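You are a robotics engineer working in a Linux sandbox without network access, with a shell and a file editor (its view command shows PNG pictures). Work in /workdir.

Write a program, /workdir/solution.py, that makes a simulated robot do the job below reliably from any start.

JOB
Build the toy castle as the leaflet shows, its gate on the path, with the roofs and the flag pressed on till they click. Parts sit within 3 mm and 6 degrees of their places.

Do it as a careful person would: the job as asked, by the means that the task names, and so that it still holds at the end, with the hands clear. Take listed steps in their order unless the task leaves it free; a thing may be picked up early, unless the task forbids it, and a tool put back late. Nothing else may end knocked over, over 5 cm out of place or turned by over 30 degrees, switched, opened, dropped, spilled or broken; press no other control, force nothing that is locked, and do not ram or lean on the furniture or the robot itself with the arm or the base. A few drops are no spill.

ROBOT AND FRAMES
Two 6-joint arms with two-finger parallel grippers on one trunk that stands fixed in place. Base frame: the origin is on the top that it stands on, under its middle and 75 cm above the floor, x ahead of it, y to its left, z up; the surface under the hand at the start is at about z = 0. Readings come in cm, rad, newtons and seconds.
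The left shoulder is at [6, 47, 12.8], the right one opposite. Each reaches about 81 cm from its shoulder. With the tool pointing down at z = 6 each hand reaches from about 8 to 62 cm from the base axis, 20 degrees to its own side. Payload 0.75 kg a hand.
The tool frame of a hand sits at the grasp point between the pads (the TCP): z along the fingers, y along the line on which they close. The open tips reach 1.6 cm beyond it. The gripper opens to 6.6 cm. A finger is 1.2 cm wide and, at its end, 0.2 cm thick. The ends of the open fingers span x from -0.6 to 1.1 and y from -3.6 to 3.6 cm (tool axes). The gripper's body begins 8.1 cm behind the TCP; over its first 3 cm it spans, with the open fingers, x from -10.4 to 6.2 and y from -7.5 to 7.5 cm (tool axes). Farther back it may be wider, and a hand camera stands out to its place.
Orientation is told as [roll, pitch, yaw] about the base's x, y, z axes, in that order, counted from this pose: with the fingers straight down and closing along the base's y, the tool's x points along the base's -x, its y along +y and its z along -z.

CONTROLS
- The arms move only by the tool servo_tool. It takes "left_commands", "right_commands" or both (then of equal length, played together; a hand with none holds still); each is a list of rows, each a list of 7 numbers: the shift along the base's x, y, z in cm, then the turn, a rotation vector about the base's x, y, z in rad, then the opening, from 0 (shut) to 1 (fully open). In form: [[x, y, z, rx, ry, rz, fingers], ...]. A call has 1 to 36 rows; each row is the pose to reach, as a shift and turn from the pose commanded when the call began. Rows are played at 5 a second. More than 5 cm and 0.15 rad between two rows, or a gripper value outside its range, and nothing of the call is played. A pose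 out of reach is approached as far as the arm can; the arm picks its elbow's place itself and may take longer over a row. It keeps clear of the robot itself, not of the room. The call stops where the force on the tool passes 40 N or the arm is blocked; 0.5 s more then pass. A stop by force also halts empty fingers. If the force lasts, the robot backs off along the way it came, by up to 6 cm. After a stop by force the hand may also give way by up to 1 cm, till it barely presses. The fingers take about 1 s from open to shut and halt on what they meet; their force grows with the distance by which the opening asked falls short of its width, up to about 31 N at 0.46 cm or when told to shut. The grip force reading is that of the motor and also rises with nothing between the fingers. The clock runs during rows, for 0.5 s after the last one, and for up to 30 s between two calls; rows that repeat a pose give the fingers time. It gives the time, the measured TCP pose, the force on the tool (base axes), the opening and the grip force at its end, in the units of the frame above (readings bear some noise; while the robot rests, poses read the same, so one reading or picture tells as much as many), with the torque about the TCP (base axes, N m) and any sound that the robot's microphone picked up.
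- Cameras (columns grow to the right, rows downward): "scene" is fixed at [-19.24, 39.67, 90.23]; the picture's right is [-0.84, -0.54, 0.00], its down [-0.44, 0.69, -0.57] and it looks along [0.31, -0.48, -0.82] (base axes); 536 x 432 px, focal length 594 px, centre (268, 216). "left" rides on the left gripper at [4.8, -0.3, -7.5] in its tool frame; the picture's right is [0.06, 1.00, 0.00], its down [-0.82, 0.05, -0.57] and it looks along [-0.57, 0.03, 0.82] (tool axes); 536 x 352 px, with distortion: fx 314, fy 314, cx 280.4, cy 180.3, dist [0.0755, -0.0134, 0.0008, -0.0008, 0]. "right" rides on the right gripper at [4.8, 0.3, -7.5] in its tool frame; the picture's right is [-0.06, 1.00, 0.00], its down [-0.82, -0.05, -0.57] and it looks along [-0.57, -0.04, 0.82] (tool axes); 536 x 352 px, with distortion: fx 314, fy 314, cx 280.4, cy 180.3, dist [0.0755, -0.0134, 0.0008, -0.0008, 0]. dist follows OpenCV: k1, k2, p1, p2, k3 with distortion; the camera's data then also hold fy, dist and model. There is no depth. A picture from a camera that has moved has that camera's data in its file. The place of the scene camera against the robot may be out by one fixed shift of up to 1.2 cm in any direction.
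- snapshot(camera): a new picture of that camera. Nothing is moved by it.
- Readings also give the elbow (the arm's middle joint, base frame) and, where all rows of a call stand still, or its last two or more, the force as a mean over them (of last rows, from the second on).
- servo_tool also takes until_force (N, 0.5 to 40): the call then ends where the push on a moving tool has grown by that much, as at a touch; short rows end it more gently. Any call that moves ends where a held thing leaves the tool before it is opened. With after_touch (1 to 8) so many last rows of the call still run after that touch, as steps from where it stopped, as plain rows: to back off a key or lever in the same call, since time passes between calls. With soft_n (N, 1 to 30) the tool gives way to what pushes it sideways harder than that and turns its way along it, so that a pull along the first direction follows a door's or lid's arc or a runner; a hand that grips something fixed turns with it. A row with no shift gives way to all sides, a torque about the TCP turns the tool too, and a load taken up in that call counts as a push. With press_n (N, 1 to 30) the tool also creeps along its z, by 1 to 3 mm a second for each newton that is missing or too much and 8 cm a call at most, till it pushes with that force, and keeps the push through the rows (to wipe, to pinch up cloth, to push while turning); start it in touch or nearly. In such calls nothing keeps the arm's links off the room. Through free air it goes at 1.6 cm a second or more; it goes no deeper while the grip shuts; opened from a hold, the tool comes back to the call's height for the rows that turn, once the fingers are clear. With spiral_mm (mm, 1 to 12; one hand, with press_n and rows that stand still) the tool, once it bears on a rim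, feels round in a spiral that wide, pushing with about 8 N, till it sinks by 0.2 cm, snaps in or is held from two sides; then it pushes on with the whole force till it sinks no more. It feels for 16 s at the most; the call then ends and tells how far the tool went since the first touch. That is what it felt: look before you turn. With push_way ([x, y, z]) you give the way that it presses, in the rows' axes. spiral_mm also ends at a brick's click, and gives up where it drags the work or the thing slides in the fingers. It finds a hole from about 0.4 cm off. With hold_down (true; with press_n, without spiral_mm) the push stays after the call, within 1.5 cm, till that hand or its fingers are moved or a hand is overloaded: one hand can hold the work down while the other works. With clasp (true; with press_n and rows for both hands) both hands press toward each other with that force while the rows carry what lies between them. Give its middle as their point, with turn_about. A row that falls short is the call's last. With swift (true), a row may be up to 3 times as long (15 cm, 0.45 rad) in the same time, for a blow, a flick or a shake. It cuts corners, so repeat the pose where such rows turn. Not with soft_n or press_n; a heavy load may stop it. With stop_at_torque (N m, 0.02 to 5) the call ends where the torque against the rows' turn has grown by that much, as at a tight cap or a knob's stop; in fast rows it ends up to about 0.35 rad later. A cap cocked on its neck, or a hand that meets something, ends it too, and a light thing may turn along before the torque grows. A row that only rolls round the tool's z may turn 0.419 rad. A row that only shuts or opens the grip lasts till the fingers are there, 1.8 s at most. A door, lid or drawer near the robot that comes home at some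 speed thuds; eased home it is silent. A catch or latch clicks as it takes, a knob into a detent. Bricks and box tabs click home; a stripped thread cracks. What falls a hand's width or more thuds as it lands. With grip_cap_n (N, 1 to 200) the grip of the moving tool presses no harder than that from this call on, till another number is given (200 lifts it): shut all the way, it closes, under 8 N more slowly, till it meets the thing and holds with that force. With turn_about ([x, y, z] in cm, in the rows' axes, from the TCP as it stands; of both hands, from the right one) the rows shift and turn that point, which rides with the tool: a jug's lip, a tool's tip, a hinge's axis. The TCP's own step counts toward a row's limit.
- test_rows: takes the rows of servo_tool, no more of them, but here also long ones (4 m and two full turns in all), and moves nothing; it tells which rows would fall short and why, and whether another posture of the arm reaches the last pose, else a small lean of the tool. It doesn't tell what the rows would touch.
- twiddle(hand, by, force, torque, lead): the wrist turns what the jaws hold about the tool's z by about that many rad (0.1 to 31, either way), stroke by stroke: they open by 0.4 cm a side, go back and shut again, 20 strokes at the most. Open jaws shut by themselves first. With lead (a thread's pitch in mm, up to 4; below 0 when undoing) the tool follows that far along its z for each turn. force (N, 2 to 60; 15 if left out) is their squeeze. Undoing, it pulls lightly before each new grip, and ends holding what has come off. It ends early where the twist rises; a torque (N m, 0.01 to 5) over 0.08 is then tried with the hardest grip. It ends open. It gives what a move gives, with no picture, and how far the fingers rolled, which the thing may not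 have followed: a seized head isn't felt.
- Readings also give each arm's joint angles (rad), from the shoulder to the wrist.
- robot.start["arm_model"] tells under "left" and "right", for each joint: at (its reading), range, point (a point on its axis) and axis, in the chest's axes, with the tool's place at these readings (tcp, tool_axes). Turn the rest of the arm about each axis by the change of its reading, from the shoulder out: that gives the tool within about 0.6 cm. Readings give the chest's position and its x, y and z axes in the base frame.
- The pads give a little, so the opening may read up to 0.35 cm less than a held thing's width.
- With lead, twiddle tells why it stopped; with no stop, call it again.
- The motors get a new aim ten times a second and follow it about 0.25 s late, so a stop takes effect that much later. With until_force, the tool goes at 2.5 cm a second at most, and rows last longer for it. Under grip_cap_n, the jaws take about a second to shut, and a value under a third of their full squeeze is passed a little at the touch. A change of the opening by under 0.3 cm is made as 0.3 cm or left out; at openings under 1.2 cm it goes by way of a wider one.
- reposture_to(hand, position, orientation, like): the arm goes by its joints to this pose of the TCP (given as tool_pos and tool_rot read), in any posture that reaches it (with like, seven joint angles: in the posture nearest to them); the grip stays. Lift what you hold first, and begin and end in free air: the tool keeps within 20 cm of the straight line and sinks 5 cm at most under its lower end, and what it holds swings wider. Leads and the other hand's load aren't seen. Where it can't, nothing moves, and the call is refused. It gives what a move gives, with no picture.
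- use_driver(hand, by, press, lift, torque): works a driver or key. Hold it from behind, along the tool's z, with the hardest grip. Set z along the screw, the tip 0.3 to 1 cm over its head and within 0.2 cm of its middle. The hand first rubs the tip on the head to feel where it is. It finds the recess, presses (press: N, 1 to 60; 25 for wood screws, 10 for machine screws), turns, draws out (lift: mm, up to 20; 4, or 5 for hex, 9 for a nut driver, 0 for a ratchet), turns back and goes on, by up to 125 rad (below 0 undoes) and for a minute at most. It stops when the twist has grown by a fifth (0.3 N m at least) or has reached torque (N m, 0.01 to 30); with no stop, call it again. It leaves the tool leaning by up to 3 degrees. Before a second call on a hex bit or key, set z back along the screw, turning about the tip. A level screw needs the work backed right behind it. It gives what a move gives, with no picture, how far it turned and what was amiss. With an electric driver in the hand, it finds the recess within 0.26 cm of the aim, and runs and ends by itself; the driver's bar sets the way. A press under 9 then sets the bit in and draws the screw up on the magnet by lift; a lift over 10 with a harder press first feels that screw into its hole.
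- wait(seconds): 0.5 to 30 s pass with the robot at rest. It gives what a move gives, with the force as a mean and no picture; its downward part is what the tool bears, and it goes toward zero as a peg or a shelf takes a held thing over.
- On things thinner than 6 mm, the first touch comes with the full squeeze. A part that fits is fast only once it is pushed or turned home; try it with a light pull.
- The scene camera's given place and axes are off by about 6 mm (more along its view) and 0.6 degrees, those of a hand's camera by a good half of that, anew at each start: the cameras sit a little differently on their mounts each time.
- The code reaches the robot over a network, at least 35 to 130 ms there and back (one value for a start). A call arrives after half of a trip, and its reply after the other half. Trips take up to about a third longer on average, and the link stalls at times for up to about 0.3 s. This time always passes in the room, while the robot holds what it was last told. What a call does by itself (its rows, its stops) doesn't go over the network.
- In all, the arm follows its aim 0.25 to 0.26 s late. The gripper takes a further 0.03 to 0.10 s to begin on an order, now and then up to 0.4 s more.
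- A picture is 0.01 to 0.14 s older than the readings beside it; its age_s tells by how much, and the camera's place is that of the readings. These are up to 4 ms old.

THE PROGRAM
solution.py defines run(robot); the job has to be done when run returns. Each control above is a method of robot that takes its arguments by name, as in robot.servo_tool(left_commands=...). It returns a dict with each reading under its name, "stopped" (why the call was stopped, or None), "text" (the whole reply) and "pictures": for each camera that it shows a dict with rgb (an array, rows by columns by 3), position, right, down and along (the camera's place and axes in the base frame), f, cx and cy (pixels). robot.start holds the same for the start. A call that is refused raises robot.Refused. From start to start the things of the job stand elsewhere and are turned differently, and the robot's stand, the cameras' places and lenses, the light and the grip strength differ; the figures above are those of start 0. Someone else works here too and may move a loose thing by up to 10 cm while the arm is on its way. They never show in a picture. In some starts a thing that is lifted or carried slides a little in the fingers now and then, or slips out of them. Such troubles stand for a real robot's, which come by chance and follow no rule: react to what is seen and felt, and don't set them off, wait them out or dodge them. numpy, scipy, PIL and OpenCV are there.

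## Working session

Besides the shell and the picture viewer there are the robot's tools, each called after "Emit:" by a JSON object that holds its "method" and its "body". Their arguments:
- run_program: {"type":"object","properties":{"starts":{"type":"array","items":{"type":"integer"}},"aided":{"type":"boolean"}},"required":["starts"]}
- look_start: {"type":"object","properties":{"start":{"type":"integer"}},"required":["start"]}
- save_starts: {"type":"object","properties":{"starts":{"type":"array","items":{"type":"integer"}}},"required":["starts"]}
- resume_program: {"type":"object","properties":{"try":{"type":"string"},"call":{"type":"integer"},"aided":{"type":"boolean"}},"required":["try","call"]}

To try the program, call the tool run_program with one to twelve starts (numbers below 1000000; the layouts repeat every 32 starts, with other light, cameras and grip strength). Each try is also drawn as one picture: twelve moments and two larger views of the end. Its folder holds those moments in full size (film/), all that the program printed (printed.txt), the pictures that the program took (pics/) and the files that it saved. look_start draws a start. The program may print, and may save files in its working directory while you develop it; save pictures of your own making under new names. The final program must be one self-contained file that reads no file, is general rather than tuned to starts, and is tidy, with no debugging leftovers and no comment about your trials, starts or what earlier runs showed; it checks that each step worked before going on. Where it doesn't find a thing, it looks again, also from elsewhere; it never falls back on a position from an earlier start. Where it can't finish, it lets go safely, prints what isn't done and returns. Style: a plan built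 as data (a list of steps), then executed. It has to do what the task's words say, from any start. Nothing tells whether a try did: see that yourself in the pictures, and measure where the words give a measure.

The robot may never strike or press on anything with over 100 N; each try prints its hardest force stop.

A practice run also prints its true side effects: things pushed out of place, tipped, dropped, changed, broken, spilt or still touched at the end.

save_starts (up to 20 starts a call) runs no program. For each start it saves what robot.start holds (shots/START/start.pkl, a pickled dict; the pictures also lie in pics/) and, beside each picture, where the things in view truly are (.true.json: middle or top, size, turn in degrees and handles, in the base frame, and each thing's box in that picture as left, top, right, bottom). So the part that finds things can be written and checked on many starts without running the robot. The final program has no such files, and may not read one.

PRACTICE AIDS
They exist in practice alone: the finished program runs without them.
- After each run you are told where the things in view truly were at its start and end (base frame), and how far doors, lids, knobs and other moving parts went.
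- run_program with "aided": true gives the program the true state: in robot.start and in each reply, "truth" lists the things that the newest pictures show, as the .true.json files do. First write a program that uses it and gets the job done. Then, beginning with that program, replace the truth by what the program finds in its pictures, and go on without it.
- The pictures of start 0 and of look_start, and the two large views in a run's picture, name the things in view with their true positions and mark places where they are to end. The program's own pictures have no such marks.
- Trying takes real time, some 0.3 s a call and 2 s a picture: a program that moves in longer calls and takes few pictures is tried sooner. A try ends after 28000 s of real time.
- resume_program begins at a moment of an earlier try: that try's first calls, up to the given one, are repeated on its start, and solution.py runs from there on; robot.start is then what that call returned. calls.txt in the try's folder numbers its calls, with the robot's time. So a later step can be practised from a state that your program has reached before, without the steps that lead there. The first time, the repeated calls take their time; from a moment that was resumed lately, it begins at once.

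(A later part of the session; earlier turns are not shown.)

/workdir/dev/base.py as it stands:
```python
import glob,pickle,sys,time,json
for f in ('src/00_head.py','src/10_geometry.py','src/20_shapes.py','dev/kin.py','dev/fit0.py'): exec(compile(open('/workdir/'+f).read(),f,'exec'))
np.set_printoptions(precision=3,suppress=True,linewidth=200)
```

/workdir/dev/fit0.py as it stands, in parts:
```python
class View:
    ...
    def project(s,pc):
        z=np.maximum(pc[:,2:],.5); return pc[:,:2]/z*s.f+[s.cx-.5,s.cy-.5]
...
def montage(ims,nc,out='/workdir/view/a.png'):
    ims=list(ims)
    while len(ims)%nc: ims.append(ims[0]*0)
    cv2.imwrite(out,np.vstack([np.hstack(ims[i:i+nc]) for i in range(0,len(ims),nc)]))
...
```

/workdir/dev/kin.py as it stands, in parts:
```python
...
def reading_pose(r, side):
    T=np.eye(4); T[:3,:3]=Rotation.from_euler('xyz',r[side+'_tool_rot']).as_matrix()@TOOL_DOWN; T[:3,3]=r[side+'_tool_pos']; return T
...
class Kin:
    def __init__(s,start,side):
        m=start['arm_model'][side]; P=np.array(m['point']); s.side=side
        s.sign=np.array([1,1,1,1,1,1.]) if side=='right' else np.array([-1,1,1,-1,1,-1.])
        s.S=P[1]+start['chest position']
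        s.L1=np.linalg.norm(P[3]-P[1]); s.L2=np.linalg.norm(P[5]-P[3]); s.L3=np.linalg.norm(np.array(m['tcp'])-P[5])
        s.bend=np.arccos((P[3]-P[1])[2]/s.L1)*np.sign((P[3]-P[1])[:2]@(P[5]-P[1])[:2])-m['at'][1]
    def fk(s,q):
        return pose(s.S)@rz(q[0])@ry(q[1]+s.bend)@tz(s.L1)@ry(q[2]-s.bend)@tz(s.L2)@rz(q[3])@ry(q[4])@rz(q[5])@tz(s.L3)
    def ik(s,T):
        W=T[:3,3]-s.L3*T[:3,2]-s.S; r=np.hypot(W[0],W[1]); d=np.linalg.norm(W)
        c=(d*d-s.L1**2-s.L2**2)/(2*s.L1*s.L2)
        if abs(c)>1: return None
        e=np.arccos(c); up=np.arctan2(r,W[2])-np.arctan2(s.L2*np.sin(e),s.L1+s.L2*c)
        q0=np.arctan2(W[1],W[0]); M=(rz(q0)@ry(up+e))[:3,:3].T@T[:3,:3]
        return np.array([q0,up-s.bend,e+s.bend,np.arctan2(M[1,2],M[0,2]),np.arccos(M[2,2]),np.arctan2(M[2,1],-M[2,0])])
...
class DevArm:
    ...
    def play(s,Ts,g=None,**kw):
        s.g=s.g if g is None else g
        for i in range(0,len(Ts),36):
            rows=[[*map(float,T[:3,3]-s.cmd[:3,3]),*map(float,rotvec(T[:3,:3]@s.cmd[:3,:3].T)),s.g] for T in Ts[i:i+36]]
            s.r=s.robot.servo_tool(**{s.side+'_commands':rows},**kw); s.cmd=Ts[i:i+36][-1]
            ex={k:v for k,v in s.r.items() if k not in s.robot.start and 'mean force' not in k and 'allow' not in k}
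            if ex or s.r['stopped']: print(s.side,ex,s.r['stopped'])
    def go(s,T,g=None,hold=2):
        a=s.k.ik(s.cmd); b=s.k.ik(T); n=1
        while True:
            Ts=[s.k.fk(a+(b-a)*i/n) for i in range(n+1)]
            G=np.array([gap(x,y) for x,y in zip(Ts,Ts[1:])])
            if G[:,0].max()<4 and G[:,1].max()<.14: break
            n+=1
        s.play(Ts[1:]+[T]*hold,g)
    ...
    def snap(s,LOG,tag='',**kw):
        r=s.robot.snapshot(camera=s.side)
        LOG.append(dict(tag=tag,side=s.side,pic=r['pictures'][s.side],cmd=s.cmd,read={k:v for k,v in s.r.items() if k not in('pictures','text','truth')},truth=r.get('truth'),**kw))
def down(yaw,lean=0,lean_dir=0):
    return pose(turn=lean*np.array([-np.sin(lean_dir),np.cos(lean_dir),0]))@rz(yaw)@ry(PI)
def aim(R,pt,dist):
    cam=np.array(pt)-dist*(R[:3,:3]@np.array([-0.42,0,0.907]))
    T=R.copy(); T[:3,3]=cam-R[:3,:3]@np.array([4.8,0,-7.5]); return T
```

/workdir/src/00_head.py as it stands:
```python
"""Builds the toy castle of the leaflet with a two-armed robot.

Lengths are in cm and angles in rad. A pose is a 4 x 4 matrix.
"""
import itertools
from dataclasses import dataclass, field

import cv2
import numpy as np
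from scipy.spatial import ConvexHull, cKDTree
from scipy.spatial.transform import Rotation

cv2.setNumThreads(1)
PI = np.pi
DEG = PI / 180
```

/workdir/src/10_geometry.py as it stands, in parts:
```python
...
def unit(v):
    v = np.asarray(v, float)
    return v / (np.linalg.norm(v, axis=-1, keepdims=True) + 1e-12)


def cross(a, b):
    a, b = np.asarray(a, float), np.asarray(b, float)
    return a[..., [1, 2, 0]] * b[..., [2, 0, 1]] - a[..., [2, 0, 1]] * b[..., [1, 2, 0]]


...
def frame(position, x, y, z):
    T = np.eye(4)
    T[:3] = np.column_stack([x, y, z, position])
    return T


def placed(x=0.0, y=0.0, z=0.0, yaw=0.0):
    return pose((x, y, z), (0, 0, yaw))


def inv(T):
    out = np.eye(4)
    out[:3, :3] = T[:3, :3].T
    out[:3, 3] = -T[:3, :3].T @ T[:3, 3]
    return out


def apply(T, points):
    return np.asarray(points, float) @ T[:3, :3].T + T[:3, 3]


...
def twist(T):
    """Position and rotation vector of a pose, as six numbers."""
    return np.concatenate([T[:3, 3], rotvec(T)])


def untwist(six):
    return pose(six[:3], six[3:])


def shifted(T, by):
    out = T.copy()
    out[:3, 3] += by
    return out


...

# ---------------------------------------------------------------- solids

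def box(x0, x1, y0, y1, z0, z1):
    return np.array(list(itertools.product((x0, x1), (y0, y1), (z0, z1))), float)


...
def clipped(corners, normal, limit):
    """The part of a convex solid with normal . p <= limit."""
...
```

```bash
cd /workdir && cat > dev/t9.py <<'EOF'
exec(open('/workdir/dev/base.py').read())
D=pickle.load(open('runs/009_start25/log.pkl','rb'))
q0=D['HY'][17][1]
for j,q,m1,m2 in D['HY']:
    print(j,round((q-q0)[j]*1000),((m1-q0)*1000).round(1),((m2-m1)*1000).round(1))
print(D['LOG'][0].keys(), D['LOG'][0]['other'].keys())
ims=[l['pic']['rgb'][::-1,::-1,::-1] for l in D['LOG']]
montage([cv2.resize(i,None,fx=.75,fy=.75,interpolation=cv2.INTER_AREA) for i in ims[:12]],4)
EOF
python3 dev/t9.py
```

```text
0 30 [ 30.7  22.7  -2.2 -12.7   2.6   2.6] [ 1.5 -0.8  0.9 -1.  -0.1  1.5]
0 33 [ 36.7  23.1  -3.4 -13.8   4.4   4.6] [ 0.4 -0.5  0.   0.   0.4  0.4]
0 36 [ 39.5  21.8  -3.2 -13.8   5.4   2.4] [ 0.  -3.2  2.7  0.1 -1.5  0. ]
0 39 [ 40.8  17.9  -0.  -13.6   3.2   2.7] [ 0.7  1.1 -2.3  0.   1.2  0.6]
0 42 [ 42.9  19.3  -3.5 -13.7   6.2   2.8] [ 0.5 -2.3  2.3  0.2 -2.1  0.5]
0 45 [ 45.8  16.9  -1.2 -13.5   4.4   2.7] [ 0.4 -0.5  0.4 -0.   0.1 -1.6]
0 42 [ 46.3  16.4  -1.1 -13.6   4.8   1.2] [ 0.2 -0.6  0.3  0.   0.4  0.2]
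0 39 [ 46.1  15.8  -1.2 -12.6   5.6   0.9] [-0.5 -1.9  2.4  0.1 -2.6 -0.4]
0 36 [ 44.1  13.9   0.9 -11.4   3.4   2.1] [-0.6  0.2 -1.  -0.   0.8 -0.6]
0 33 [ 41.6  14.    0.1 -12.4   4.1   3.5] [-0.9 -1.1  1.2  1.1 -1.1 -0.8]
0 30 [ 38.   11.7   2.8 -11.3   1.7   1. ] [-0.3  0.1 -0.9 -0.   0.7 -0.3]
0 27 [ 37.2  12.3   0.6 -15.3   4.    4.1] [-0.4 -1.4  1.   0.1 -1.6 -0.3]
0 0 [ 11.6  11.    1.3 -17.1   2.6   3.4] [-0.8  0.2 -1.3  1.   1.2  0.2]
0 -20 [-10.4  10.5  -0.4 -13.3   8.    7.4] [-0.5  0.1 -1.4  0.1  0.4 -0.5]
0 -23 [-12.4  11.   -2.5 -13.2   8.6   6.4] [-0.5 -1.   0.8  0.1 -1.8 -0.4]
0 -26 [-17.   10.1  -2.2 -13.    5.2   3.9] [-0.4 -0.3  0.2 -0.   0.2 -0.4]
0 -29 [-19.    9.5  -1.9 -14.8   3.4   4.9] [-0.5 -0.   0.3 -0.  -0.3 -0.5]
0 0 [  3.    9.8  -2.8 -13.1   8.    4.8] [ 0.4 -0.6 -0.8  0.1 -0.6  0.4]
1 30 [  4.   18.   -0.9 -13.3   1.    5.9] [ 0.2  0.1  1.8 -0.1 -1.   0.3]
1 33 [  4.4  18.4   1.5 -13.3  -1.8   4.4] [ 0.5  1.1  1.8 -0.1 -0.8  0.5]
1 36 [  5.5  25.3   3.8 -14.2   1.    5.5] [ 0.2  2.  -2.9 -0.1  2.9  0.1]
1 39 [  5.8  26.9   2.  -14.3   3.1   5.7] [ 0.1 -0.3  2.4  0.  -2.1  0.1]
1 42 [  5.9  26.7   5.  -14.3   0.4   5.9] [ 0.   2.3 -2.8 -0.1  2.4  0. ]
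1 45 [  5.4  37.7   1.9 -13.5   8.6   5.3] [ 0.1  0.5 -1.1  0.   0.6  0.1]
1 42 [  5.5  38.2   0.5 -13.5   9.5   5.4] [ 0.3 -0.3 -0.6  0.2 -1.1  0.3]
1 39 [  5.7  39.   -1.5 -13.3   8.7   5.6] [ 0.4 -1.5  2.6 -0.8 -3.1  0.4]
1 36 [  6.   37.8   0.3 -14.2   6.    5.9] [-0.   0.8 -2.5 -0.   1.7 -0. ]
1 33 [  6.   38.6  -2.6 -14.2   8.1   5.9] [-0.3  0.9 -2.7 -0.   1.8 -0.3]
1 30 [  5.1  39.3  -5.5 -15.    7.2   4.9] [ 0.2 -0.6  1.3  0.  -0.7  0.2]
1 27 [  5.3  38.7  -4.2 -15.    6.5   5.2] [ 0. -0. -1. -0.  1. -0.]
1 0 [  4.8  27.2  -5.1 -14.1   7.    4.7] [-0.1 -0.5 -0.2 -0.   0.7 -0.1]
1 -20 [  5.2   9.5  -4.9 -15.    8.4   5. ] [-0.3 -1.7  0.8  0.1 -1.1 -0.2]
1 -23 [  5.3   7.8  -5.4 -15.   10.6   5. ] [ 0.3 -1.9  0.5  0.1 -0.6  0.4]
1 -26 [  4.9  -1.1  -6.6 -14.    6.7   4.7] [ 0.9 -0.9  0.7 -2.   0.1  0.9]
1 -29 [  5.8  -2.8  -5.5 -15.9   6.1   5.6] [ 0.4 -1.4 -0.2  0.1 -0.3  0.4]
1 0 [  6.9  -3.   -7.8 -15.9   8.7   4.7] [-0.1  0.3  0.2  0.  -0.5 -0.1]
2 30 [  7.   -3.4  24.3 -15.8   3.    4.9] [ 0.   0.7 -0.4 -0.1  0.7  0. ]
2 33 [  6.9  -3.2  25.3 -15.8   2.8   4.8] [-0.7  0.8  1.2 -0.2 -0.  -0.7]
2 36 [  6.2  -2.2  27.3 -16.1   3.8   4.1] [-0.1 -0.2  2.  -0.1 -0.8 -0.1]
2 39 [  5.6  -1.9  32.9 -14.5   3.    3.6] [ 0.1 -0.3  1.4  0.  -1.1  0.1]
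2 42 [  6.   -1.6  39.6 -14.9   1.    3.9] [-0.2  1.3 -1.8 -0.1  2.6  0.8]
2 45 [  5.9  -0.6  38.9 -15.    2.8   4.9] [-0.1 -0.5  1.4 -0.  -0.9 -0.1]
2 42 [  5.7   0.2  39.4 -15.2   3.4   3.7] [-0.1 -0.5  1.  -0.  -0.6 -0.1]
2 39 [  5.8  -0.6  40.9 -15.2   2.7   3.7] [ 0.1 -0.3 -0.2 -0.2  3.5  1.1]
2 36 [  6.   -0.4  39.7 -15.3   6.7   5.9] [-0.3  0.9 -2.7 -0.   1.8 -0.4]
2 33 [  5.1   1.2  32.7 -15.1   9.2   4.9] [-0.2 -0.4 -0.9  0.1 -0.8 -0.2]
2 30 [  4.8  -0.2  30.1 -14.8   8.1   4.7] [-0.   1.6 -3.7 -0.   2.1 -0.1]
2 27 [  5.3   0.4  27.6 -15.6   8.    5.1] [ 0.2  1.  -0.8  0.  -0.2  0.2]
2 0 [  4.5   1.1  -1.2 -12.6   8.2   4.3] [ 0.9 -0.2 -1.  -1.8 -0.9  0.9]
2 -20 [  6.6   2.4 -17.1 -15.6   8.6   6.4] [ 0.2  0.  -1.7  0.2 -0.3 -1.8]
2 -23 [  6.1   2.7 -24.2 -15.1   8.4   3.9] [ 0.  -0.1 -1.5  0.1 -0.4  1. ]
2 -26 [  6.7   3.2 -27.2 -15.    8.9   5.5] [-0.1 -0.6 -0.4  0.1 -1.  -0.1]
2 -29 [  6.5   2.4 -28.4 -14.8   8.9   5.3] [-0.5 -0.1 -1.2  1.2 -0.6 -1.4]
2 0 [  6.4   2.9  -8.5 -14.1   6.6   4.2] [-0.1  0.5  1.  -0.1  0.5 -0.1]
4 30 [  6.2   2.8  -6.4 -14.4  35.6   3.7] [ 0.1 -0.3  0.1  0.   0.2  0.1]
4 33 [  6.3   2.5  -5.9 -14.4  35.5   3.8] [-0.   1.  -0.4 -0.1  1.4 -0. ]
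4 36 [  6.8   1.8  -4.1 -15.7  39.3   4.2] [ 0.2  1.2 -1.7 -0.1  2.5  0.1]
4 39 [  6.8   2.7  -5.5 -15.9  41.7   4.1] [-0.9  0.1 -0.2  2.   0.2 -0.8]
4 42 [  5.8   3.   -5.2 -13.2  45.3   3.2] [ 0.6  0.4 -0.5 -1.   1.1  0.5]
4 45 [  6.3   2.1  -2.  -14.2  44.    3.7] [-0.6  0.5 -0.   0.8  1.6 -0.5]
4 42 [  5.8   2.2  -1.2 -13.4  45.1   3.2] [0. 0. 0. 0. 0. 0.]
4 39 [  5.6   2.1  -0.6 -13.4  44.7   3. ] [0. 0. 0. 0. 0. 0.]
4 36 [  5.7   2.6  -1.7 -13.4  45.3   3.1] [-0.   0.8 -1.9 -0.   1.1 -0. ]
4 33 [  5.6   1.9  -1.8 -13.3  44.    3.1] [-0.   0.8 -1.6 -0.   0.7 -0. ]
4 30 [  5.9   4.   -5.5 -14.7  37.4   3.3] [ 0.2 -0.7  2.   0.  -1.3  0.2]
4 27 [  6.2   3.1  -3.  -14.7  36.    3.7] [ 0.1  0.5 -0.7  0.   0.2  0.1]
4 0 [  5.9   4.2  -4.1 -13.   13.    3.6] [-0.1 -1.5  2.5  0.1 -3.  -0. ]
4 -20 [  6.8   3.7  -4.  -13.6  -5.6   4.8] [ 0.3  0.7 -1.3 -0.   0.7  0.3]
4 -23 [  6.5   4.3  -5.6 -15.1 -11.8   5.6] [ 0.2  0.1 -0.2  0.   0.  -2.8]
4 -26 [  7.3   4.6  -6.  -16.1 -11.8   3.4] [-0.1 -0.6  0.3  0.1 -1.6  0.9]
4 -29 [  7.8   2.8  -2.8 -17.2 -25.3   5.1] [-0.3  0.5  0.6  0.9 -0.  -0.3]
4 0 [  6.7   3.2  -2.7 -12.1   0.6   3.7] [ 0.1  0.4 -0.6 -0.1  1.2  0.1]
dict_keys(['tag', 'side', 'pic', 'cmd', 'read', 'truth', 'other']) dict_keys(['stopped', 'time', 'left_tool_pos', 'left_tool_rot', 'left_wrist_force', 'left_mean force', 'left_moment', 'left_width', 'left_grasp_force', 'left_joint angles', 'left_elbow', 'right_tool_pos', 'right_tool_rot', 'right_wrist_force', 'right_mean force', 'right_moment', 'right_width', 'right_grasp_force', 'right_joint angles', 'right_elbow', "left joints allow a turn about the tool's z of", 'chest position', 'chest axes'])
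```

View /workdir/view/a.png

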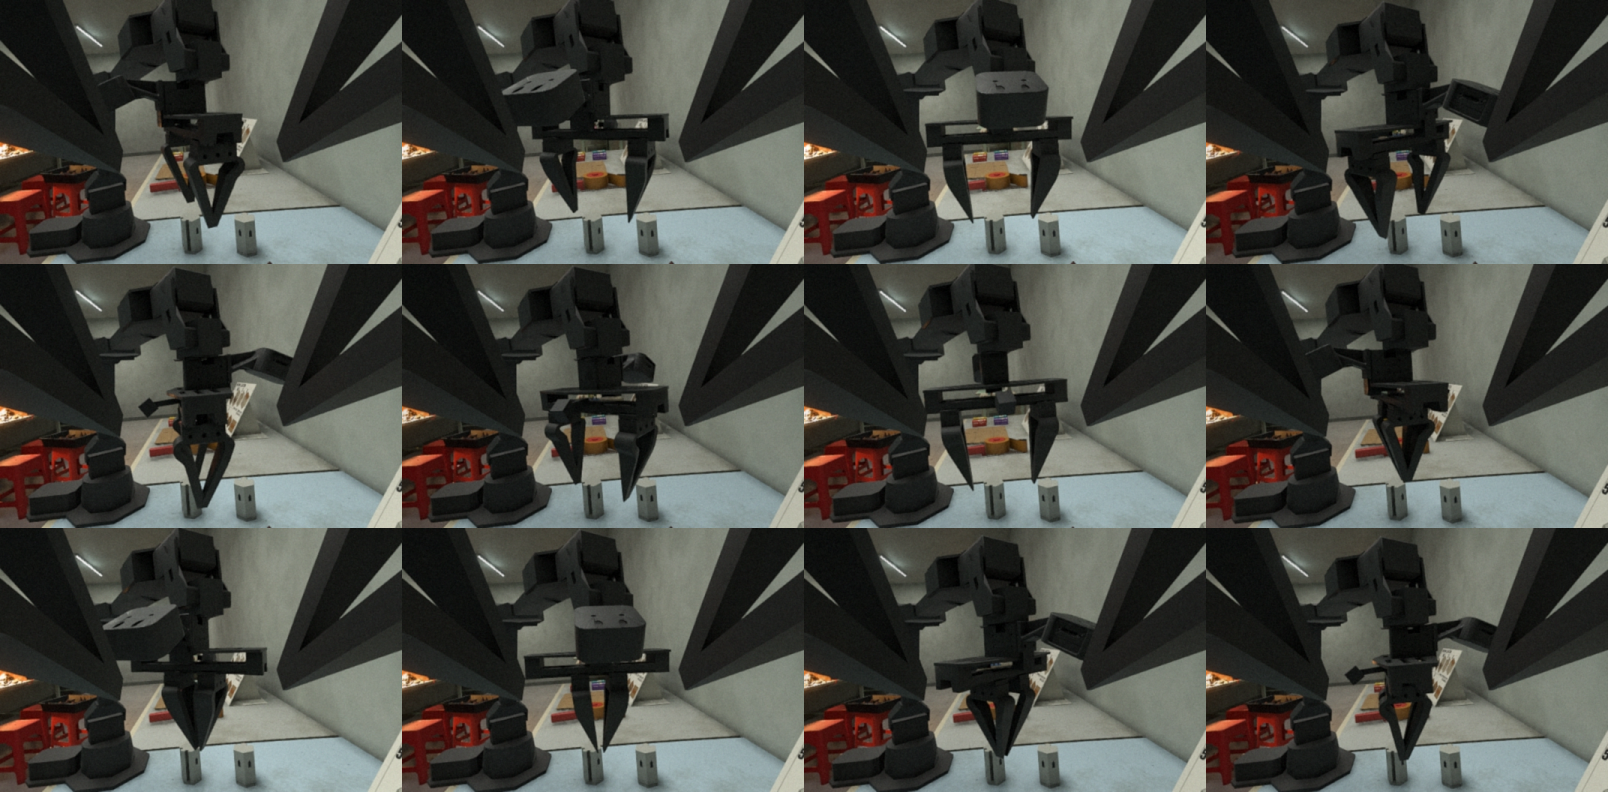

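```bash
cd /workdir && cat > dev/ex7.py <<'EOF'
import pickle,time
def run(robot):
    LOG=[]; W=[]
    a=DevArm(robot,'left')
    b=[t for t in robot.start['truth'] if t['name']=='castle base'][0]['centre']
    a.go(shifted(a.cmd,[0,0,4]))
    for yaw,lean in ((-1.2,0),(0,0.3)):
        T=aim(down(yaw,lean,-1),[b[0],b[1],1],24); a.go(T)
        for i in range(14):
            a.r=robot.wait(seconds=0.5); a.snap(LOG,'w')
            print(a.r['time'],np.round(np.array(a.r['left_tool_pos'])-T[:3,3],2),a.r['left_tool_rot'],a.r['left_joint angles'],np.round(LOG[-1]['pic']['position'],3),LOG[-1]['pic'].get('age_s'))
        for i in range(10):
            a.play([a.cmd]*1)
            print('row',a.r['time'],np.round(np.array(a.r['left_tool_pos'])-T[:3,3],2),a.r['left_tool_rot'],a.r['left_joint angles'])
    pickle.dump(dict(LOG=LOG,start={k:v for k,v in robot.start.items() if k!='pictures'}),open('log.pkl','wb'))
EOF
cat src/00_head.py src/10_geometry.py dev/kin.py dev/ex7.py > solution.py
```

```text
(no output)
```

Emit:
{"method": "run_program", "body": {"starts": [0], "aided": true}}

```text
start 0: the program crashed; ended at 29 s after 40 calls; force stops 0; side effects: none; picture: runs/010_start0/film.png
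truly, at the start (base frame, cm): castle base middle [26.9, -5.2, 0.7], turned 169.0 degrees; short tower middle [33.3, 12.7, 3.9], turned -153.0 degrees; short tower middle [38.5, 38.5, 3.9], turned 137.0 degrees; tall tower middle [9.3, 2.7, 5.2], turned -165.0 degrees; castle wall middle [28.7, -27.1, 3.6], turned -86.0 degrees; castle wall middle [33.7, -26.8, 3.6], turned -86.0 degrees; gate wall middle [9.9, -22.4, 2.9], turned 79.0 degrees; portcullis middle [38.3, -36.8, 4.6], turned -86.0 degrees; tower roof middle [46.0, 26.9, 2.5], turned 130.0 degrees; tower roof middle [19.9, 16.3, 2.5], turned 117.0 degrees; tower roof middle [27.4, 27.6, 2.5], turned -93.0 degrees; toy flag middle [26.6, -39.3, 0.9], turned -105.0 degrees; leaflet middle [54.9, -13.1, 13.3], turned -86.0 degrees; slotted board middle [34.0, -30.7, 1.2], turned -86.0 degrees
truly, at the end (base frame, cm): castle base middle [26.9, -5.2, 0.7], turned 169.0 degrees; short tower middle [33.3, 12.7, 3.9], turned -153.0 degrees; tall tower middle [9.3, 2.7, 5.2], turned -165.0 degrees; castle wall middle [28.7, -27.1, 3.6], turned -86.0 degrees; castle wall middle [33.7, -26.8, 3.6], turned -86.0 degrees; gate wall middle [9.9, -22.4, 2.9], turned 79.0 degrees; portcullis middle [38.3, -36.8, 4.6], turned -86.0 degrees; tower roof middle [19.9, 16.3, 2.5], turned 117.0 degrees; tower roof middle [27.4, 27.6, 2.5], turned -93.0 degrees; toy flag middle [26.6, -39.3, 0.9], turned -105.0 degrees; leaflet middle [54.9, -13.1, 13.3], turned -86.0 degrees; slotted board middle [34.0, -30.7, 1.2], turned -86.0 degrees
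.019, 0.009, -1.19] [1.178, 0.564, 0.0, 0.993, 0.017, 1.595, -0.014] [23.3   4.21 22.93] 0.079
13.7 [0.16 0.15 0.17] [-0.019, 0.009, -1.19] [1.178, 0.564, 0.0, 0.993, 0.017, 1.595, -0.014] [23.3   4.2  22.93] 0.1
14.9 [0.15 0.14 0.16] [-0.019, 0.009, -1.19] [1.178, 0.564, 0.0, 0.993, 0.019, 1.595, -0.014] [23.3   4.19 22.92] 0.096
16.1 [0.15 0.13 0.16] [-0.019, 0.009, -1.19] [1.178, 0.564, 0.0, 0.991, 0.019, 1.595, -0.014] [23.3   4.18 22.91] 0.107
17.3 [0.15 0.12 0.15] [-0.019, 0.009, -1.19] [1.178, 0.564, 0.0, 0.991, 0.019, 1.595, -0.014] [23.3   4.17 22.9 ] 0.093
18.5 [0.15 0.11 0.14] [-0.019, 0.009, -1.19] [1.178, 0.565, 0.0, 0.991, 0.019, 1.595, -0.014] [23.3   4.16 22.89] 0.09
19.8 [0.16 0.12 0.12] [-0.019, 0.009, -1.192] [1.178, 0.565, 0.0, 0.991, 0.019, 1.595, -0.014] [23.3   4.16 22.88] 0.077
21.0 [0.16 0.12 0.11] [-0.019, 0.009, -1.192] [1.178, 0.565, 0.0, 0.991, 0.019, 1.595, -0.014] [23.3   4.15 22.87] 0.074
row 21.9 [0.15 0.11 0.1 ] [-0.019, 0.009, -1.192] [1.178, 0.565, 0.0, 0.991, 0.019, 1.595, -0.014]
row 22.7 [0.15 0.11 0.09] [-0.019, 0.009, -1.192] [1.178, 0.565, 0.0, 0.991, 0.019, 1.595, -0.014]
row 23.6 [0.15 0.11 0.09] [-0.019, 0.009, -1.192] [1.178, 0.565, 0.0, 0.991, 0.019, 1.595, -0.014]
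row 24.4 [0.15 0.1  0.08] [-0.019, 0.009, -1.192] [1.178, 0.565, 0.0, 0.991, 0.019, 1.593, -0.014]
row 25.2 [0.15 0.1  0.07] [-0.019, 0.009, -1.192] [1.178, 0.567, 0.0, 0.991, 0.019, 1.593, -0.014]
row 26.0 [0.14 0.07 0.07] [-0.019, 0.009, -1.192] [1.178, 0.567, 0.0, 0.991, 0.019, 1.593, -0.014]
row 26.9 [0.14 0.06 0.07] [-0.019, 0.009, -1.192] [1.178, 0.567, 0.0, 0.991, 0.019, 1.593, -0.014]
row 27.7 [0.14 0.06 0.06] [-0.019, 0.009, -1.192] [1.178, 0.567, 0.0, 0.99, 0.019, 1.593, -0.014]
row 28.5 [0.14 0.06 0.05] [-0.019, 0.009, -1.192] [1.178, 0.567, 0.0, 0.99, 0.019, 1.593, -0.014]
row 29.3 [0.14 0.05 0.04] [-0.019, 0.009, -1.192] [1.178, 0.567, 0.0, 0.99, 0.019, 1.593, -0.014]
Traceback (most recent call last):
  File "solution.py", line 276, in run
    T=aim(down(yaw,lean,-1),[b[0],b[1],1],24); a.go(T)
                                               ~~~~^^^
  File "solution.py", line 255, in go
    Ts=[s.k.fk(a+(b-a)*i/n) for i in range(n+1)]
                  ~^~
TypeError: unsupported operand type(s) for -: 'NoneType' and 'float'
```

```bash
cd /workdir && cat runs/010_start0/printed.txt | head -16; python3 - <<'EOF'
import pickle,numpy as np
np.set_printoptions(precision=3,suppress=True,linewidth=200)
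exec(open('/workdir/dev/base.py').read())
D=pickle.load(open('runs/009_start25/log.pkl','rb')); k=Kin(D['start'],'left')
for j,q,m1,m2 in D['HY'][:30]:
    print(j,(k.fk(m1)[:3,3]-k.fk(q)[:3,3]).round(2),(k.fk(m2)[:3,3]-k.fk(m1)[:3,3]).round(2))
EOF
```

```text
5.1 [0.17 0.29 0.18] [-0.017, 0.012, -1.19] [1.176, 0.56, 0.0, 0.997, 0.017, 1.595, -0.014] [23.31  4.3  22.94] 0.092
6.3 [0.17 0.27 0.19] [-0.017, 0.011, -1.19] [1.176, 0.562, 0.0, 0.997, 0.017, 1.595, -0.014] [23.31  4.28 22.95] 0.102
7.5 [0.17 0.23 0.2 ] [-0.017, 0.011, -1.19] [1.176, 0.562, 0.0, 0.995, 0.017, 1.595, -0.014] [23.31  4.27 22.95] 0.099
8.8 [0.17 0.21 0.2 ] [-0.017, 0.011, -1.19] [1.176, 0.562, 0.0, 0.995, 0.017, 1.595, -0.014] [23.3   4.25 22.95] 0.099
10.0 [0.17 0.19 0.2 ] [-0.018, 0.009, -1.19] [1.178, 0.562, 0.0, 0.995, 0.017, 1.595, -0.014] [23.3   4.24 22.94] 0.082
11.2 [0.17 0.18 0.19] [-0.018, 0.009, -1.19] [1.178, 0.562, 0.0, 0.993, 0.017, 1.595, -0.014] [23.3   4.22 22.94] 0.103
12.4 [0.16 0.16 0.18] [-0.019, 0.009, -1.19] [1.178, 0.564, 0.0, 0.993, 0.017, 1.595, -0.014] [23.3   4.21 22.93] 0.079
13.7 [0.16 0.15 0.17] [-0.019, 0.009, -1.19] [1.178, 0.564, 0.0, 0.993, 0.017, 1.595, -0.014] [23.3   4.2  22.93] 0.1
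14.9 [0.15 0.14 0.16] [-0.019, 0.009, -1.19] [1.178, 0.564, 0.0, 0.993, 0.019, 1.595, -0.014] [23.3   4.19 22.92] 0.096
16.1 [0.15 0.13 0.16] [-0.019, 0.009, -1.19] [1.178, 0.564, 0.0, 0.991, 0.019, 1.595, -0.014] [23.3   4.18 22.91] 0.107
17.3 [0.15 0.12 0.15] [-0.019, 0.009, -1.19] [1.178, 0.564, 0.0, 0.991, 0.019, 1.595, -0.014] [23.3   4.17 22.9 ] 0.093
18.5 [0.15 0.11 0.14] [-0.019, 0.009, -1.19] [1.178, 0.565, 0.0, 0.991, 0.019, 1.595, -0.014] [23.3   4.16 22.89] 0.09
19.8 [0.16 0.12 0.12] [-0.019, 0.009, -1.192] [1.178, 0.565, 0.0, 0.991, 0.019, 1.595, -0.014] [23.3   4.16 22.88] 0.077
21.0 [0.16 0.12 0.11] [-0.019, 0.009, -1.192] [1.178, 0.565, 0.0, 0.991, 0.019, 1.595, -0.014] [23.3   4.15 22.87] 0.074
row 21.9 [0.15 0.11 0.1 ] [-0.019, 0.009, -1.192] [1.178, 0.565, 0.0, 0.991, 0.019, 1.595, -0.014]
row 22.7 [0.15 0.11 0.09] [-0.019, 0.009, -1.192] [1.178, 0.565, 0.0, 0.991, 0.019, 1.595, -0.014]
0 [-0.12 -0.24 -0.94] [0.03 0.04 0.01]
0 [-0.03 -0.17 -0.92] [0.01 0.02 0.02]
0 [-0.05 -0.15 -0.87] [-0.02  0.04  0.06]
0 [-0.13 -0.15 -0.79] [ 0.04 -0.01  0.02]
0 [-0.16 -0.19 -0.75] [0.01 0.03 0.03]
0 [-0.17 -0.16 -0.71] [0.01 0.02 0.01]
0 [-0.05 -0.08 -0.69] [-0.    0.02  0.02]
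0 [ 0.07  0.01 -0.66] [-0.02 -0.    0.01]
0 [ 0.12  0.06 -0.64] [-0.02 -0.02  0.02]
0 [ 0.12  0.06 -0.62] [-0.02  0.    0.01]
0 [ 0.11  0.07 -0.6 ] [-0.01 -0.01  0.02]
0 [ 0.12  0.08 -0.56] [-0.01 -0.01  0.03]
0 [ 0.15  0.08 -0.52] [-0.01 -0.01  0.03]
0 [ 0.1   0.14 -0.45] [-0.01 -0.03  0.04]
0 [ 0.16  0.13 -0.41] [-0.01 -0.02  0.02]
0 [ 0.13  0.05 -0.38] [-0.02  0.    0.01]
0 [ 0.15  0.03 -0.36] [-0.02 -0.01 -0.01]
0 [-0.13 -0.03 -0.35] [ 0.03 -0.01  0.05]
1 [-0.11  0.02  0.56] [ 0.    0.02 -0.06]
1 [-0.1   0.04  0.61] [ 0.01  0.02 -0.1 ]
1 [-0.11  0.12  0.37] [ 0.01 -0.01  0.  ]
1 [-0.11  0.14  0.48] [ 0.    0.01 -0.06]
1 [-0.12  0.16  0.54] [ 0.01 -0.02 -0.02]
1 [-0.14  0.21  0.28] [ 0.01 -0.01  0.01]
1 [-0.13  0.18  0.17] [ 0.03 -0.02  0.03]
1 [-0.08  0.12  0.05] [ 0.    0.   -0.01]
1 [-0.07  0.09 -0.08] [ 0.01 -0.02  0.04]
1 [-0.05  0.06 -0.16] [-0.   -0.03  0.04]
1 [-0.05 -0.06 -0.25] [ 0.    0.02 -0.01]
1 [-0.04 -0.05 -0.39] [0.   0.   0.03]
```

```bash
cd /workdir && cat > src/30_chain.py <<'EOF'


# ---------------------------------------------------------------- an arm's joints

def spin(axis, angle, reach=0.0):
    """Poses that turn about y or z by these angles and then go so far along the new z."""
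    T = np.zeros(np.shape(angle) + (4, 4))
    T[..., range(4), range(4)] = 1
    i, j = {"y": (2, 0), "z": (0, 1)}[axis]
    T[..., i, i] = T[..., j, j] = np.cos(angle)
    T[..., j, i], T[..., i, j] = np.sin(angle), -np.sin(angle)
    T[..., :3, 3] = reach * T[..., :3, 2]
    return T


class Chain:
    """Waist, shoulder, elbow, forearm roll, wrist pitch and wrist roll, as the motors read them."""

    def __init__(self, start, side):
        model = start["arm_model"][side]
        points = np.array(model["point"])
        upper, fore = points[3] - points[1], points[5] - points[3]
        self.root = squared(frame(start["chest position"], *start["chest axes"])) @ pose(points[1])
        self.upper, self.fore = np.linalg.norm(upper), np.linalg.norm(fore)
        self.hand = np.linalg.norm(model["tcp"] - points[5])
        self.bend = np.arctan2(upper[:2] @ unit(fore[:2]), upper[2]) - model["at"][1]
        self.inward = 1 if side == "right" else -1
        self.signs = np.array([self.inward, 1, 1, self.inward, 1, self.inward])

    def links(self, q):
        """The frames at the shoulder, the elbow, the wrist (before and after its pitch) and the tool."""
        shoulder = self.root @ spin("z", q[..., 0])
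        elbow = shoulder @ spin("y", q[..., 1] + self.bend, self.upper)
        wrist = elbow @ spin("y", q[..., 2] - self.bend, self.fore) @ spin("z", q[..., 3])
        hand = wrist @ spin("y", q[..., 4])
        return shoulder, elbow, wrist, hand, hand @ spin("z", q[..., 5], self.hand)

    def tool(self, q):
        return self.links(q)[-1]

    def joints(self, T):
        """The joint angles for these poses of the tool; not a number where it is out of reach."""
        T = inv(self.root) @ T
        x, y, z = np.moveaxis(T[..., :3, 3] - self.hand * T[..., :3, 2], -1, 0)
        cos = (x * x + y * y + z * z - self.upper ** 2 - self.fore ** 2) / (2 * self.upper * self.fore)
        elbow = np.arccos(np.where(np.abs(cos) < 1, cos, np.nan))
        lift = np.arctan2(np.hypot(x, y), z) - np.arctan2(self.fore * np.sin(elbow), self.upper + self.fore * cos)
        waist = np.arctan2(y, x)
        R = np.swapaxes(spin("z", waist) @ spin("y", lift + elbow), -1, -2) @ T
        return np.stack([waist, lift - self.bend, elbow + self.bend, np.arctan2(R[..., 1, 2], R[..., 0, 2]),
                         np.arccos(np.clip(R[..., 2, 2], -1, 1)), np.arctan2(R[..., 2, 1], -R[..., 2, 0])], axis=-1)

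    def jacobian(self, q):
        """How the tool moves, in its own axes, with each joint."""
        shoulder, elbow, wrist, hand, tool = inv(self.tool(q)) @ np.array(self.links(q))
        axes = np.array([shoulder[:3, 2], shoulder[:3, 1], elbow[:3, 1], wrist[:3, 2], wrist[:3, 1], tool[:3, 2]])
        points = np.array([shoulder, shoulder, elbow, wrist, wrist, tool])[:, :3, 3]
        return np.hstack([cross(points, axes), axes]).T

    def room(self, q):
        """How far the joint that is nearest to a limit still has to go; below 0 beyond it."""
        own = q * self.signs
        out = self.upper * np.sin(q[..., 1] + self.bend) + self.fore * np.sin(q[..., 1] + q[..., 2])
        room = np.minimum((own - JOINTS_LOW).min(axis=-1), (JOINTS_HIGH - own).min(axis=-1))
        return np.nan_to_num(np.minimum(room, (out - WRIST_NEAREST) / 25), nan=-1.0)


JOINTS_LOW = np.array([-1.3, -1.7, 0.42, -2.6, 0.25, -3.0])
JOINTS_HIGH = np.array([1.32, 1.17, 2.9, 2.6, 2.13, 3.0])
WRIST_NEAREST = 14.5
EOF
python3 - <<'EOF'
import re
s=open('/workdir/src/10_geometry.py').read()
s=s.replace('''def placed(x=0.0''','''def squared(T):
    """The pose with its axes made exactly square."""
    u, _, v = np.linalg.svd(T[:3, :3])
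    return frame(T[:3, 3], *(u @ v).T)


def placed(x=0.0''')
s=s.replace('''# ---------------------------------------------------------------- solids
''','''class Node:
    """A frame that rides on another one, or stands in the room."""

    def __init__(self, local, parent=None):
        self.local, self.parent = local, parent

    @property
    def pose(self):
        return self.local if self.parent is None else self.parent.pose @ self.local

    def put(self, T, parent=None):
        self.local, self.parent = T if parent is None else inv(parent.pose) @ T, parent

    def lineage(self):
        return [self] + ([] if self.parent is None else self.parent.lineage())


# ---------------------------------------------------------------- solids
''')
open('/workdir/src/10_geometry.py','w').write(s)
EOF
cat > dev/t10.py <<'EOF'
exec(open('/workdir/dev/base.py').read())
exec(open('/workdir/src/30_chain.py').read())
D=pickle.load(open('runs/009_start25/log.pkl','rb'))
for side in ('left','right'):
    c=Chain(D['start'],side); k=Kin(D['start'],side)
    print(c.upper,c.fore,c.hand,c.bend,k.bend)
    T=reading_pose(D['start'],side); q=c.joints(T); print(q,k.ik(T),np.delete(D['start'][side+'_joint angles'],2)*c.signs,c.room(q))
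    J=c.jacobian(q); d=np.random.randn(6)*1e-4; print(J@d*1e4,twist(inv(c.tool(q))@c.tool(q+d))*1e4)
    Q=q+np.random.randn(1000,6)*.1; t=time.time(); print(np.nanmax(np.abs(c.joints(c.tool(Q))-Q)),time.time()-t)
D=pickle.load(open('/workdir/dev/fingers0.pkl','rb'))
print([(l['side'],l['read'][l['side']+'_width']) for l in D])
ims=[View(l['pic']).rgb[::-1,::-1,::-1] for l in D if l['side']=='left']
ims=[np.clip((i/255.)**.5*255,0,255).astype(np.uint8) for i in ims]
montage([ims[i] for i in (0,1,2,3,5,7)],3)
EOF
python3 dev/t10.py
```

```text
30.588895043789993 29.996609808443356 19.97128188174209 0.19602453258291178 0.19602453370176595
[-0.737  0.243  1.304  0.002  1.606 -0.737] [-0.737  0.242  1.305  0.002  1.606 -0.737] [-0.737  0.243  1.306 -0.     1.606 -0.737] 0.5237304489244949
[ 44.396 -13.044 -16.72    0.375  -0.803   1.651] [ 44.397 -13.04  -16.718   0.375  -0.803   1.651]
1.1102230246251565e-15 0.0016093254089355469
30.588201973963752 30.000748324000185 19.971467146907365 0.1957644230770628 0.19576442958082133
[1.045 0.217 1.142 0.002 1.794 1.044] [1.045 0.217 1.141 0.002 1.794 1.043] [1.045 0.216 1.141 0.002 1.796 1.042] 0.2750546950612649
[87.153  0.781 -9.64  -0.603  1.712 -1.714] [87.153  0.772 -9.64  -0.603  1.712 -1.714]
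1.5543122344752192e-15 0.0010139942169189453
[('left', 6.59), ('right', 6.59), ('left', 5.31), ('right', 5.31), ('left', 4.0), ('right', 4.0), ('left', 2.59), ('right', 2.59), ('left', 1.31), ('right', 1.31), ('left', 0.61), ('right', 0.61), ('left', 0.35), ('right', 0.26), ('left', 0.0), ('right', 0.0)]
```

View /workdir/view/a.png

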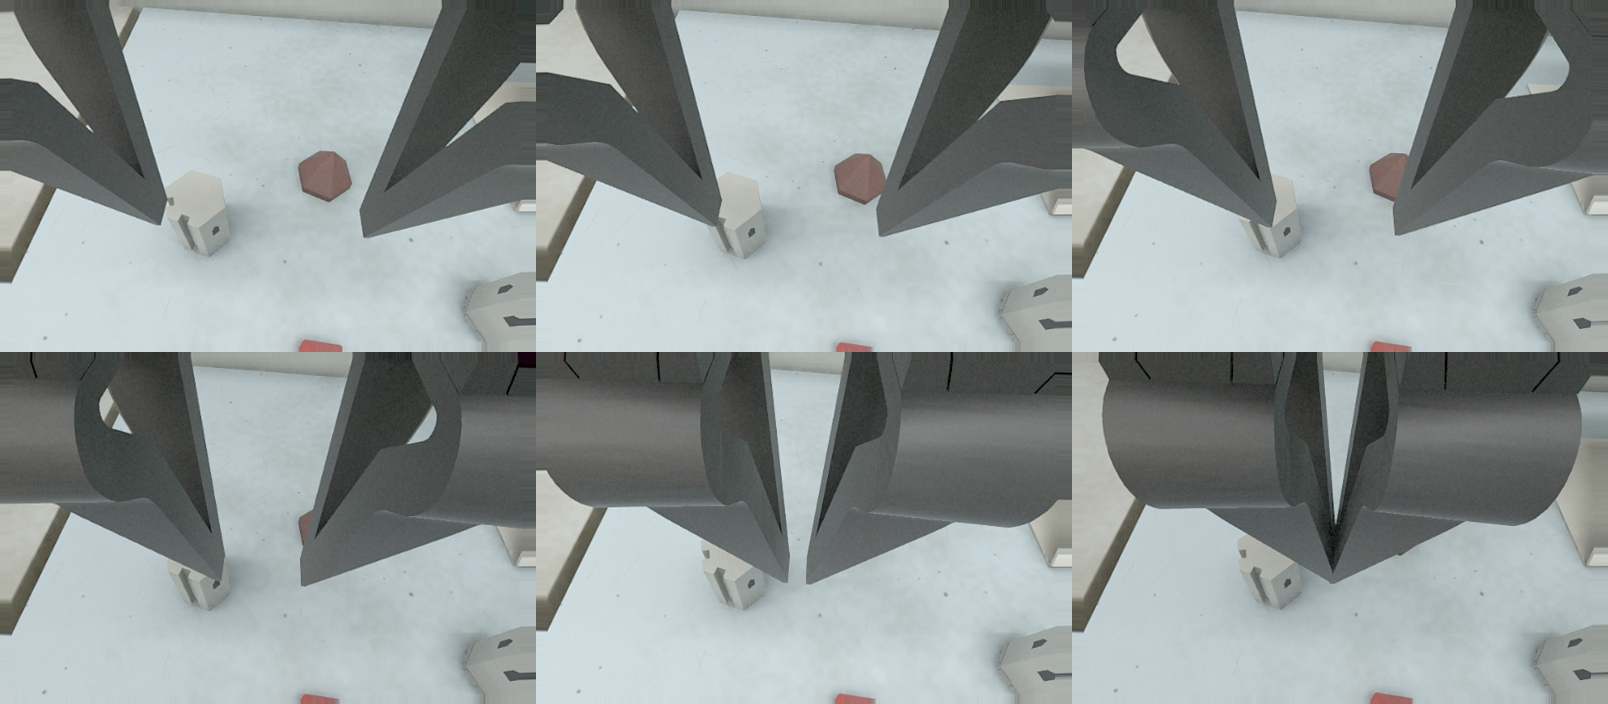

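```bash
cd /workdir && cat > dev/t11.py <<'EOF'
exec(open('/workdir/dev/base.py').read())
C,V=pickle.load(open('dev/views.pkl','rb')); del V
pickle.dump(C,open('dev/C.pkl','wb'))
D=pickle.load(open('runs/009_start25/log.pkl','rb'))
kl,ml,ol,el=C['008_start25','left']; kr,mr,orr,er=C['008_start25','right']
G=[]
for l in D['LOG']:
    v=View(l['pic']); cam=kr.fk(kr.ik(v.read@inv(mr))+orr)@er
    tool=kl.fk(kl.ik(reading_pose(l['other'],'left'))+ol)
    G.append((v,inv(cam)@tool,l['other']['left_width'])); print(inv(G[-1][1])[:3,3],G[-1][2])
pickle.dump(G,open('dev/grip_views.pkl','wb'))
def rect(i,axis,at,lo=-12,hi=9,z0=-22,z1=3,S=24):
    v,T,w=G[i]; a,z=np.meshgrid(np.arange(lo,hi,1/S),np.arange(z0,z1,1/S))
    P=np.stack([a,0*a+at,z] if axis=='x' else [0*a+at,a,z],-1).reshape(-1,3)
    uv=v.project(apply(T,P)).reshape(*a.shape,2).astype(np.float32)
    im=cv2.remap(v.rgb,uv[...,0],uv[...,1],cv2.INTER_CUBIC); im=np.clip((im/255.)**.5*255,0,255).astype(np.uint8)[:,:,::-1].copy()
    for k in range(lo,hi):
        for m in range(z0,z1): cv2.circle(im,((k-lo)*S,(m-z0)*S),1 if k%5 or m%5 else 3,(0,255,255) if k and m else (0,0,255),-1)
    return im
montage([rect(0,'x',-3.4*np.sign(-inv(G[0][1])[1,3])),rect(2,'y',0,-10,11),rect(13,'y',0,-10,11)],3)
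EOF
python3 dev/t11.py
```

```text
[ -8.225  24.542 -10.28 ] 6.61
[-23.11   11.366 -10.162] 6.61
[-25.706  -1.957 -10.319] 6.61
[-17.072 -19.325 -10.872] 6.61
[  1.99  -25.597 -11.221] 6.61
[ 19.595 -16.595 -11.505] 6.61
[ 25.72    1.725 -11.068] 6.61
[ -8.353  24.711 -10.531] 0.53
[-23.327  11.328 -10.46 ] 0.53
[-25.853  -1.921 -10.738] 0.53
[-16.917 -19.591 -11.278] 0.53
[  1.969 -25.738 -11.603] 0.53
[ 19.765 -16.596 -11.787] 0.53
[ 25.829   1.599 -11.32 ] 0.53
```

View /workdir/view/a.png

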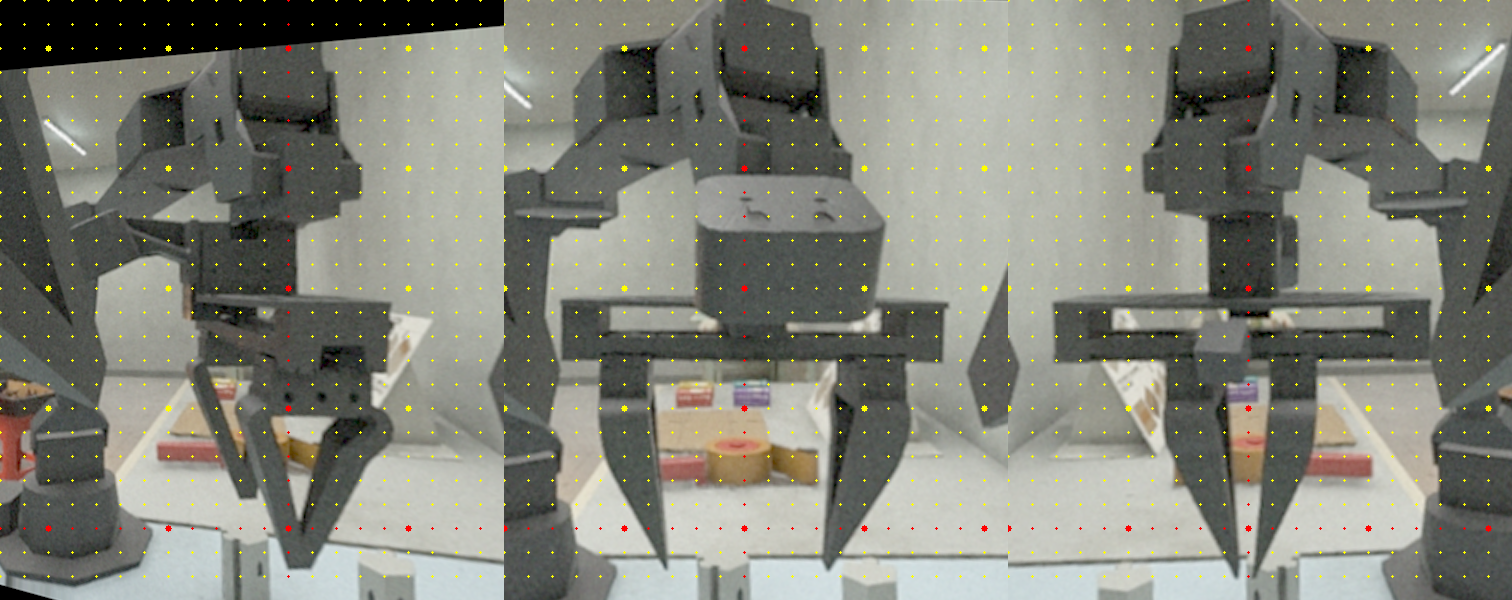

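```bash
cd /workdir && cat > dev/t12.py <<'EOF'
exec(open('/workdir/dev/base.py').read())
C=pickle.load(open('dev/C.pkl','rb'))
D=pickle.load(open('/workdir/dev/fingers0.pkl','rb'))
V=[]
for l in D:
    s=l['side']; w=l['read'][s+'_width']
    if w<0.5: continue
    v=View(l['pic']); g=cv2.GaussianBlur(v.rgb,(0,0),1).astype(int)
    dark=((g.max(2)<95)&(np.ptp(g,axis=2)<16)).astype(np.uint8)
    n,lab,st,_=cv2.connectedComponentsWithStats(cv2.morphologyEx(dark,cv2.MORPH_OPEN,np.ones((2,2))))
    m=np.isin(lab,[i for i in range(1,n) if st[i,4]>4000]).astype(np.uint8)
    V.append((v,s,w,m))
names=['tx0','tx1','tz','ty','ay','ax0','ax1','az','ao','bx0','bx1','bz','bo','cx0','cx1','cz','co','dx0','dx1','sl']
p0=np.array([-.4,.4,1.6,0,.2, -1.9,1.9,-2.6,1.8, -2.9,2.9,-4.2,2.2, -2.5,2.5,-5.3,2.3, -2,2,.05]+[0]*12)
def fingers(p,w):
    d=dict(zip(names,p)); out=[]
    inner=lambda z:d['ty']+d['sl']*(d['tz']-z)
    R=lambda k,o:box(d[k+'x0'],d[k+'x1'],inner(d[k+'z']),o,d[k+'z'],d[k+'z'])
    t,a,b,c=R('t',d['ty']+.2),R('a',d['ao']),R('b',d['bo']),R('c',d['co'])
    e=box(d['dx0'],d['dx1'],inner(-5.3),d['co'],-7,-5.3)
    for s in(-1,1): out+=[(np.vstack(P)+[0,w/2,0])*[1,s,1] for P in((t,a),(a,b,c),(e,))]
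    return out
def render(v,eye,P):
    m=np.zeros((v.h,v.w),np.uint8)
    for pc in P:
        c=apply(inv(eye),pc)
        if c[:,2].min()<.6: c=clipped(c,[0,0,-1],-.6)
        cv2.fillConvexPoly(m,cv2.convexHull(np.round(v.project(c)*16).astype(np.int32)),255,cv2.LINE_AA,4)
    return m/255.
def eye(p,s): return C['008_start0',s][3]@untwist(p[20:26]*[1,1,1,.1,.1,.1] if s=='left' else p[26:32]*[1,1,1,.1,.1,.1])
W=[]
for v,s,w,m in V:
    # holes of the frames do not count
    hull=render(v,eye(p0,s),fingers(p0,w)); deep=cv2.erode((hull>.5).astype(np.uint8),np.ones((31,31)))
    wt=1-(deep&(1-m)); wt=wt*1.; wt[:8]=wt[-8:]=0; wt[:,:14]=wt[:,-14:]=0; wt[:190]*=4; W.append(wt)
pr=np.r_[[.3]*2,.03,.1,1,[.5]*14,.03,([.15]*3+[.04]*3)*2]
def loss(p): return sum((np.abs(render(v,eye(p,s),fingers(p,w))-m)*wt).sum() for (v,s,w,m),wt in zip(V,W))/100+(((p-p0)/pr)**2).sum()*3
p=p0.copy(); best=loss(p); print(best)
for step in (.4,.4,.2,.2,.1,.1,.05,.05):
    for i in range(len(p)):
        for sg in(1,-1):
            while True:
                q=p.copy(); q[i]+=sg*step*pr[i]; l=loss(q)
                if l<best: p,best=q,l
                else: break
    print(best)
print(dict(zip(names,p.round(2).tolist())),p[20:26],p[26:])
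ims=[]
for i in (0,1,4,7,8,11):
    v,s,w,m=V[i]; im=np.clip((v.rgb/255.)**.5*255,0,255).astype(np.uint8)[:,:,::-1].copy()
    cs,_=cv2.findContours((render(v,eye(p,s),fingers(p,w))>.5).astype(np.uint8),cv2.RETR_LIST,cv2.CHAIN_APPROX_NONE); cv2.drawContours(im,cs,-1,(0,0,255),1); ims.append(im[::-1,::-1])
montage(ims,3)
EOF
time python3 dev/t12.py
```

```text
2533.2319607843137
1027.6942745098042
882.8894509803926
868.4638823529414
865.3400392156861
857.0435686274511
849.7518431372548
842.9344215686274
838.0198235294117
{'tx0': -0.26, 'tx1': 0.76, 'tz': 1.63, 'ty': 0.06, 'ay': 0.2, 'ax0': -1.35, 'ax1': 1.7, 'az': -2.4, 'ao': 1.8, 'bx0': -2.05, 'bx1': 2.3, 'bz': -4.2, 'bo': 2.83, 'cx0': -2.5, 'cx1': 3.05, 'cz': -5.68, 'co': 2.65, 'dx0': -2.0, 'dx1': 2.07, 'sl': 0.08} [-0.06   0.    -0.09  -0.008 -0.008 -0.02 ] [-0.007  0.     0.022  0.    -0.02  -0.034]
real	0m3.872s
user	0m4.008s
sys	0m0.060s
```

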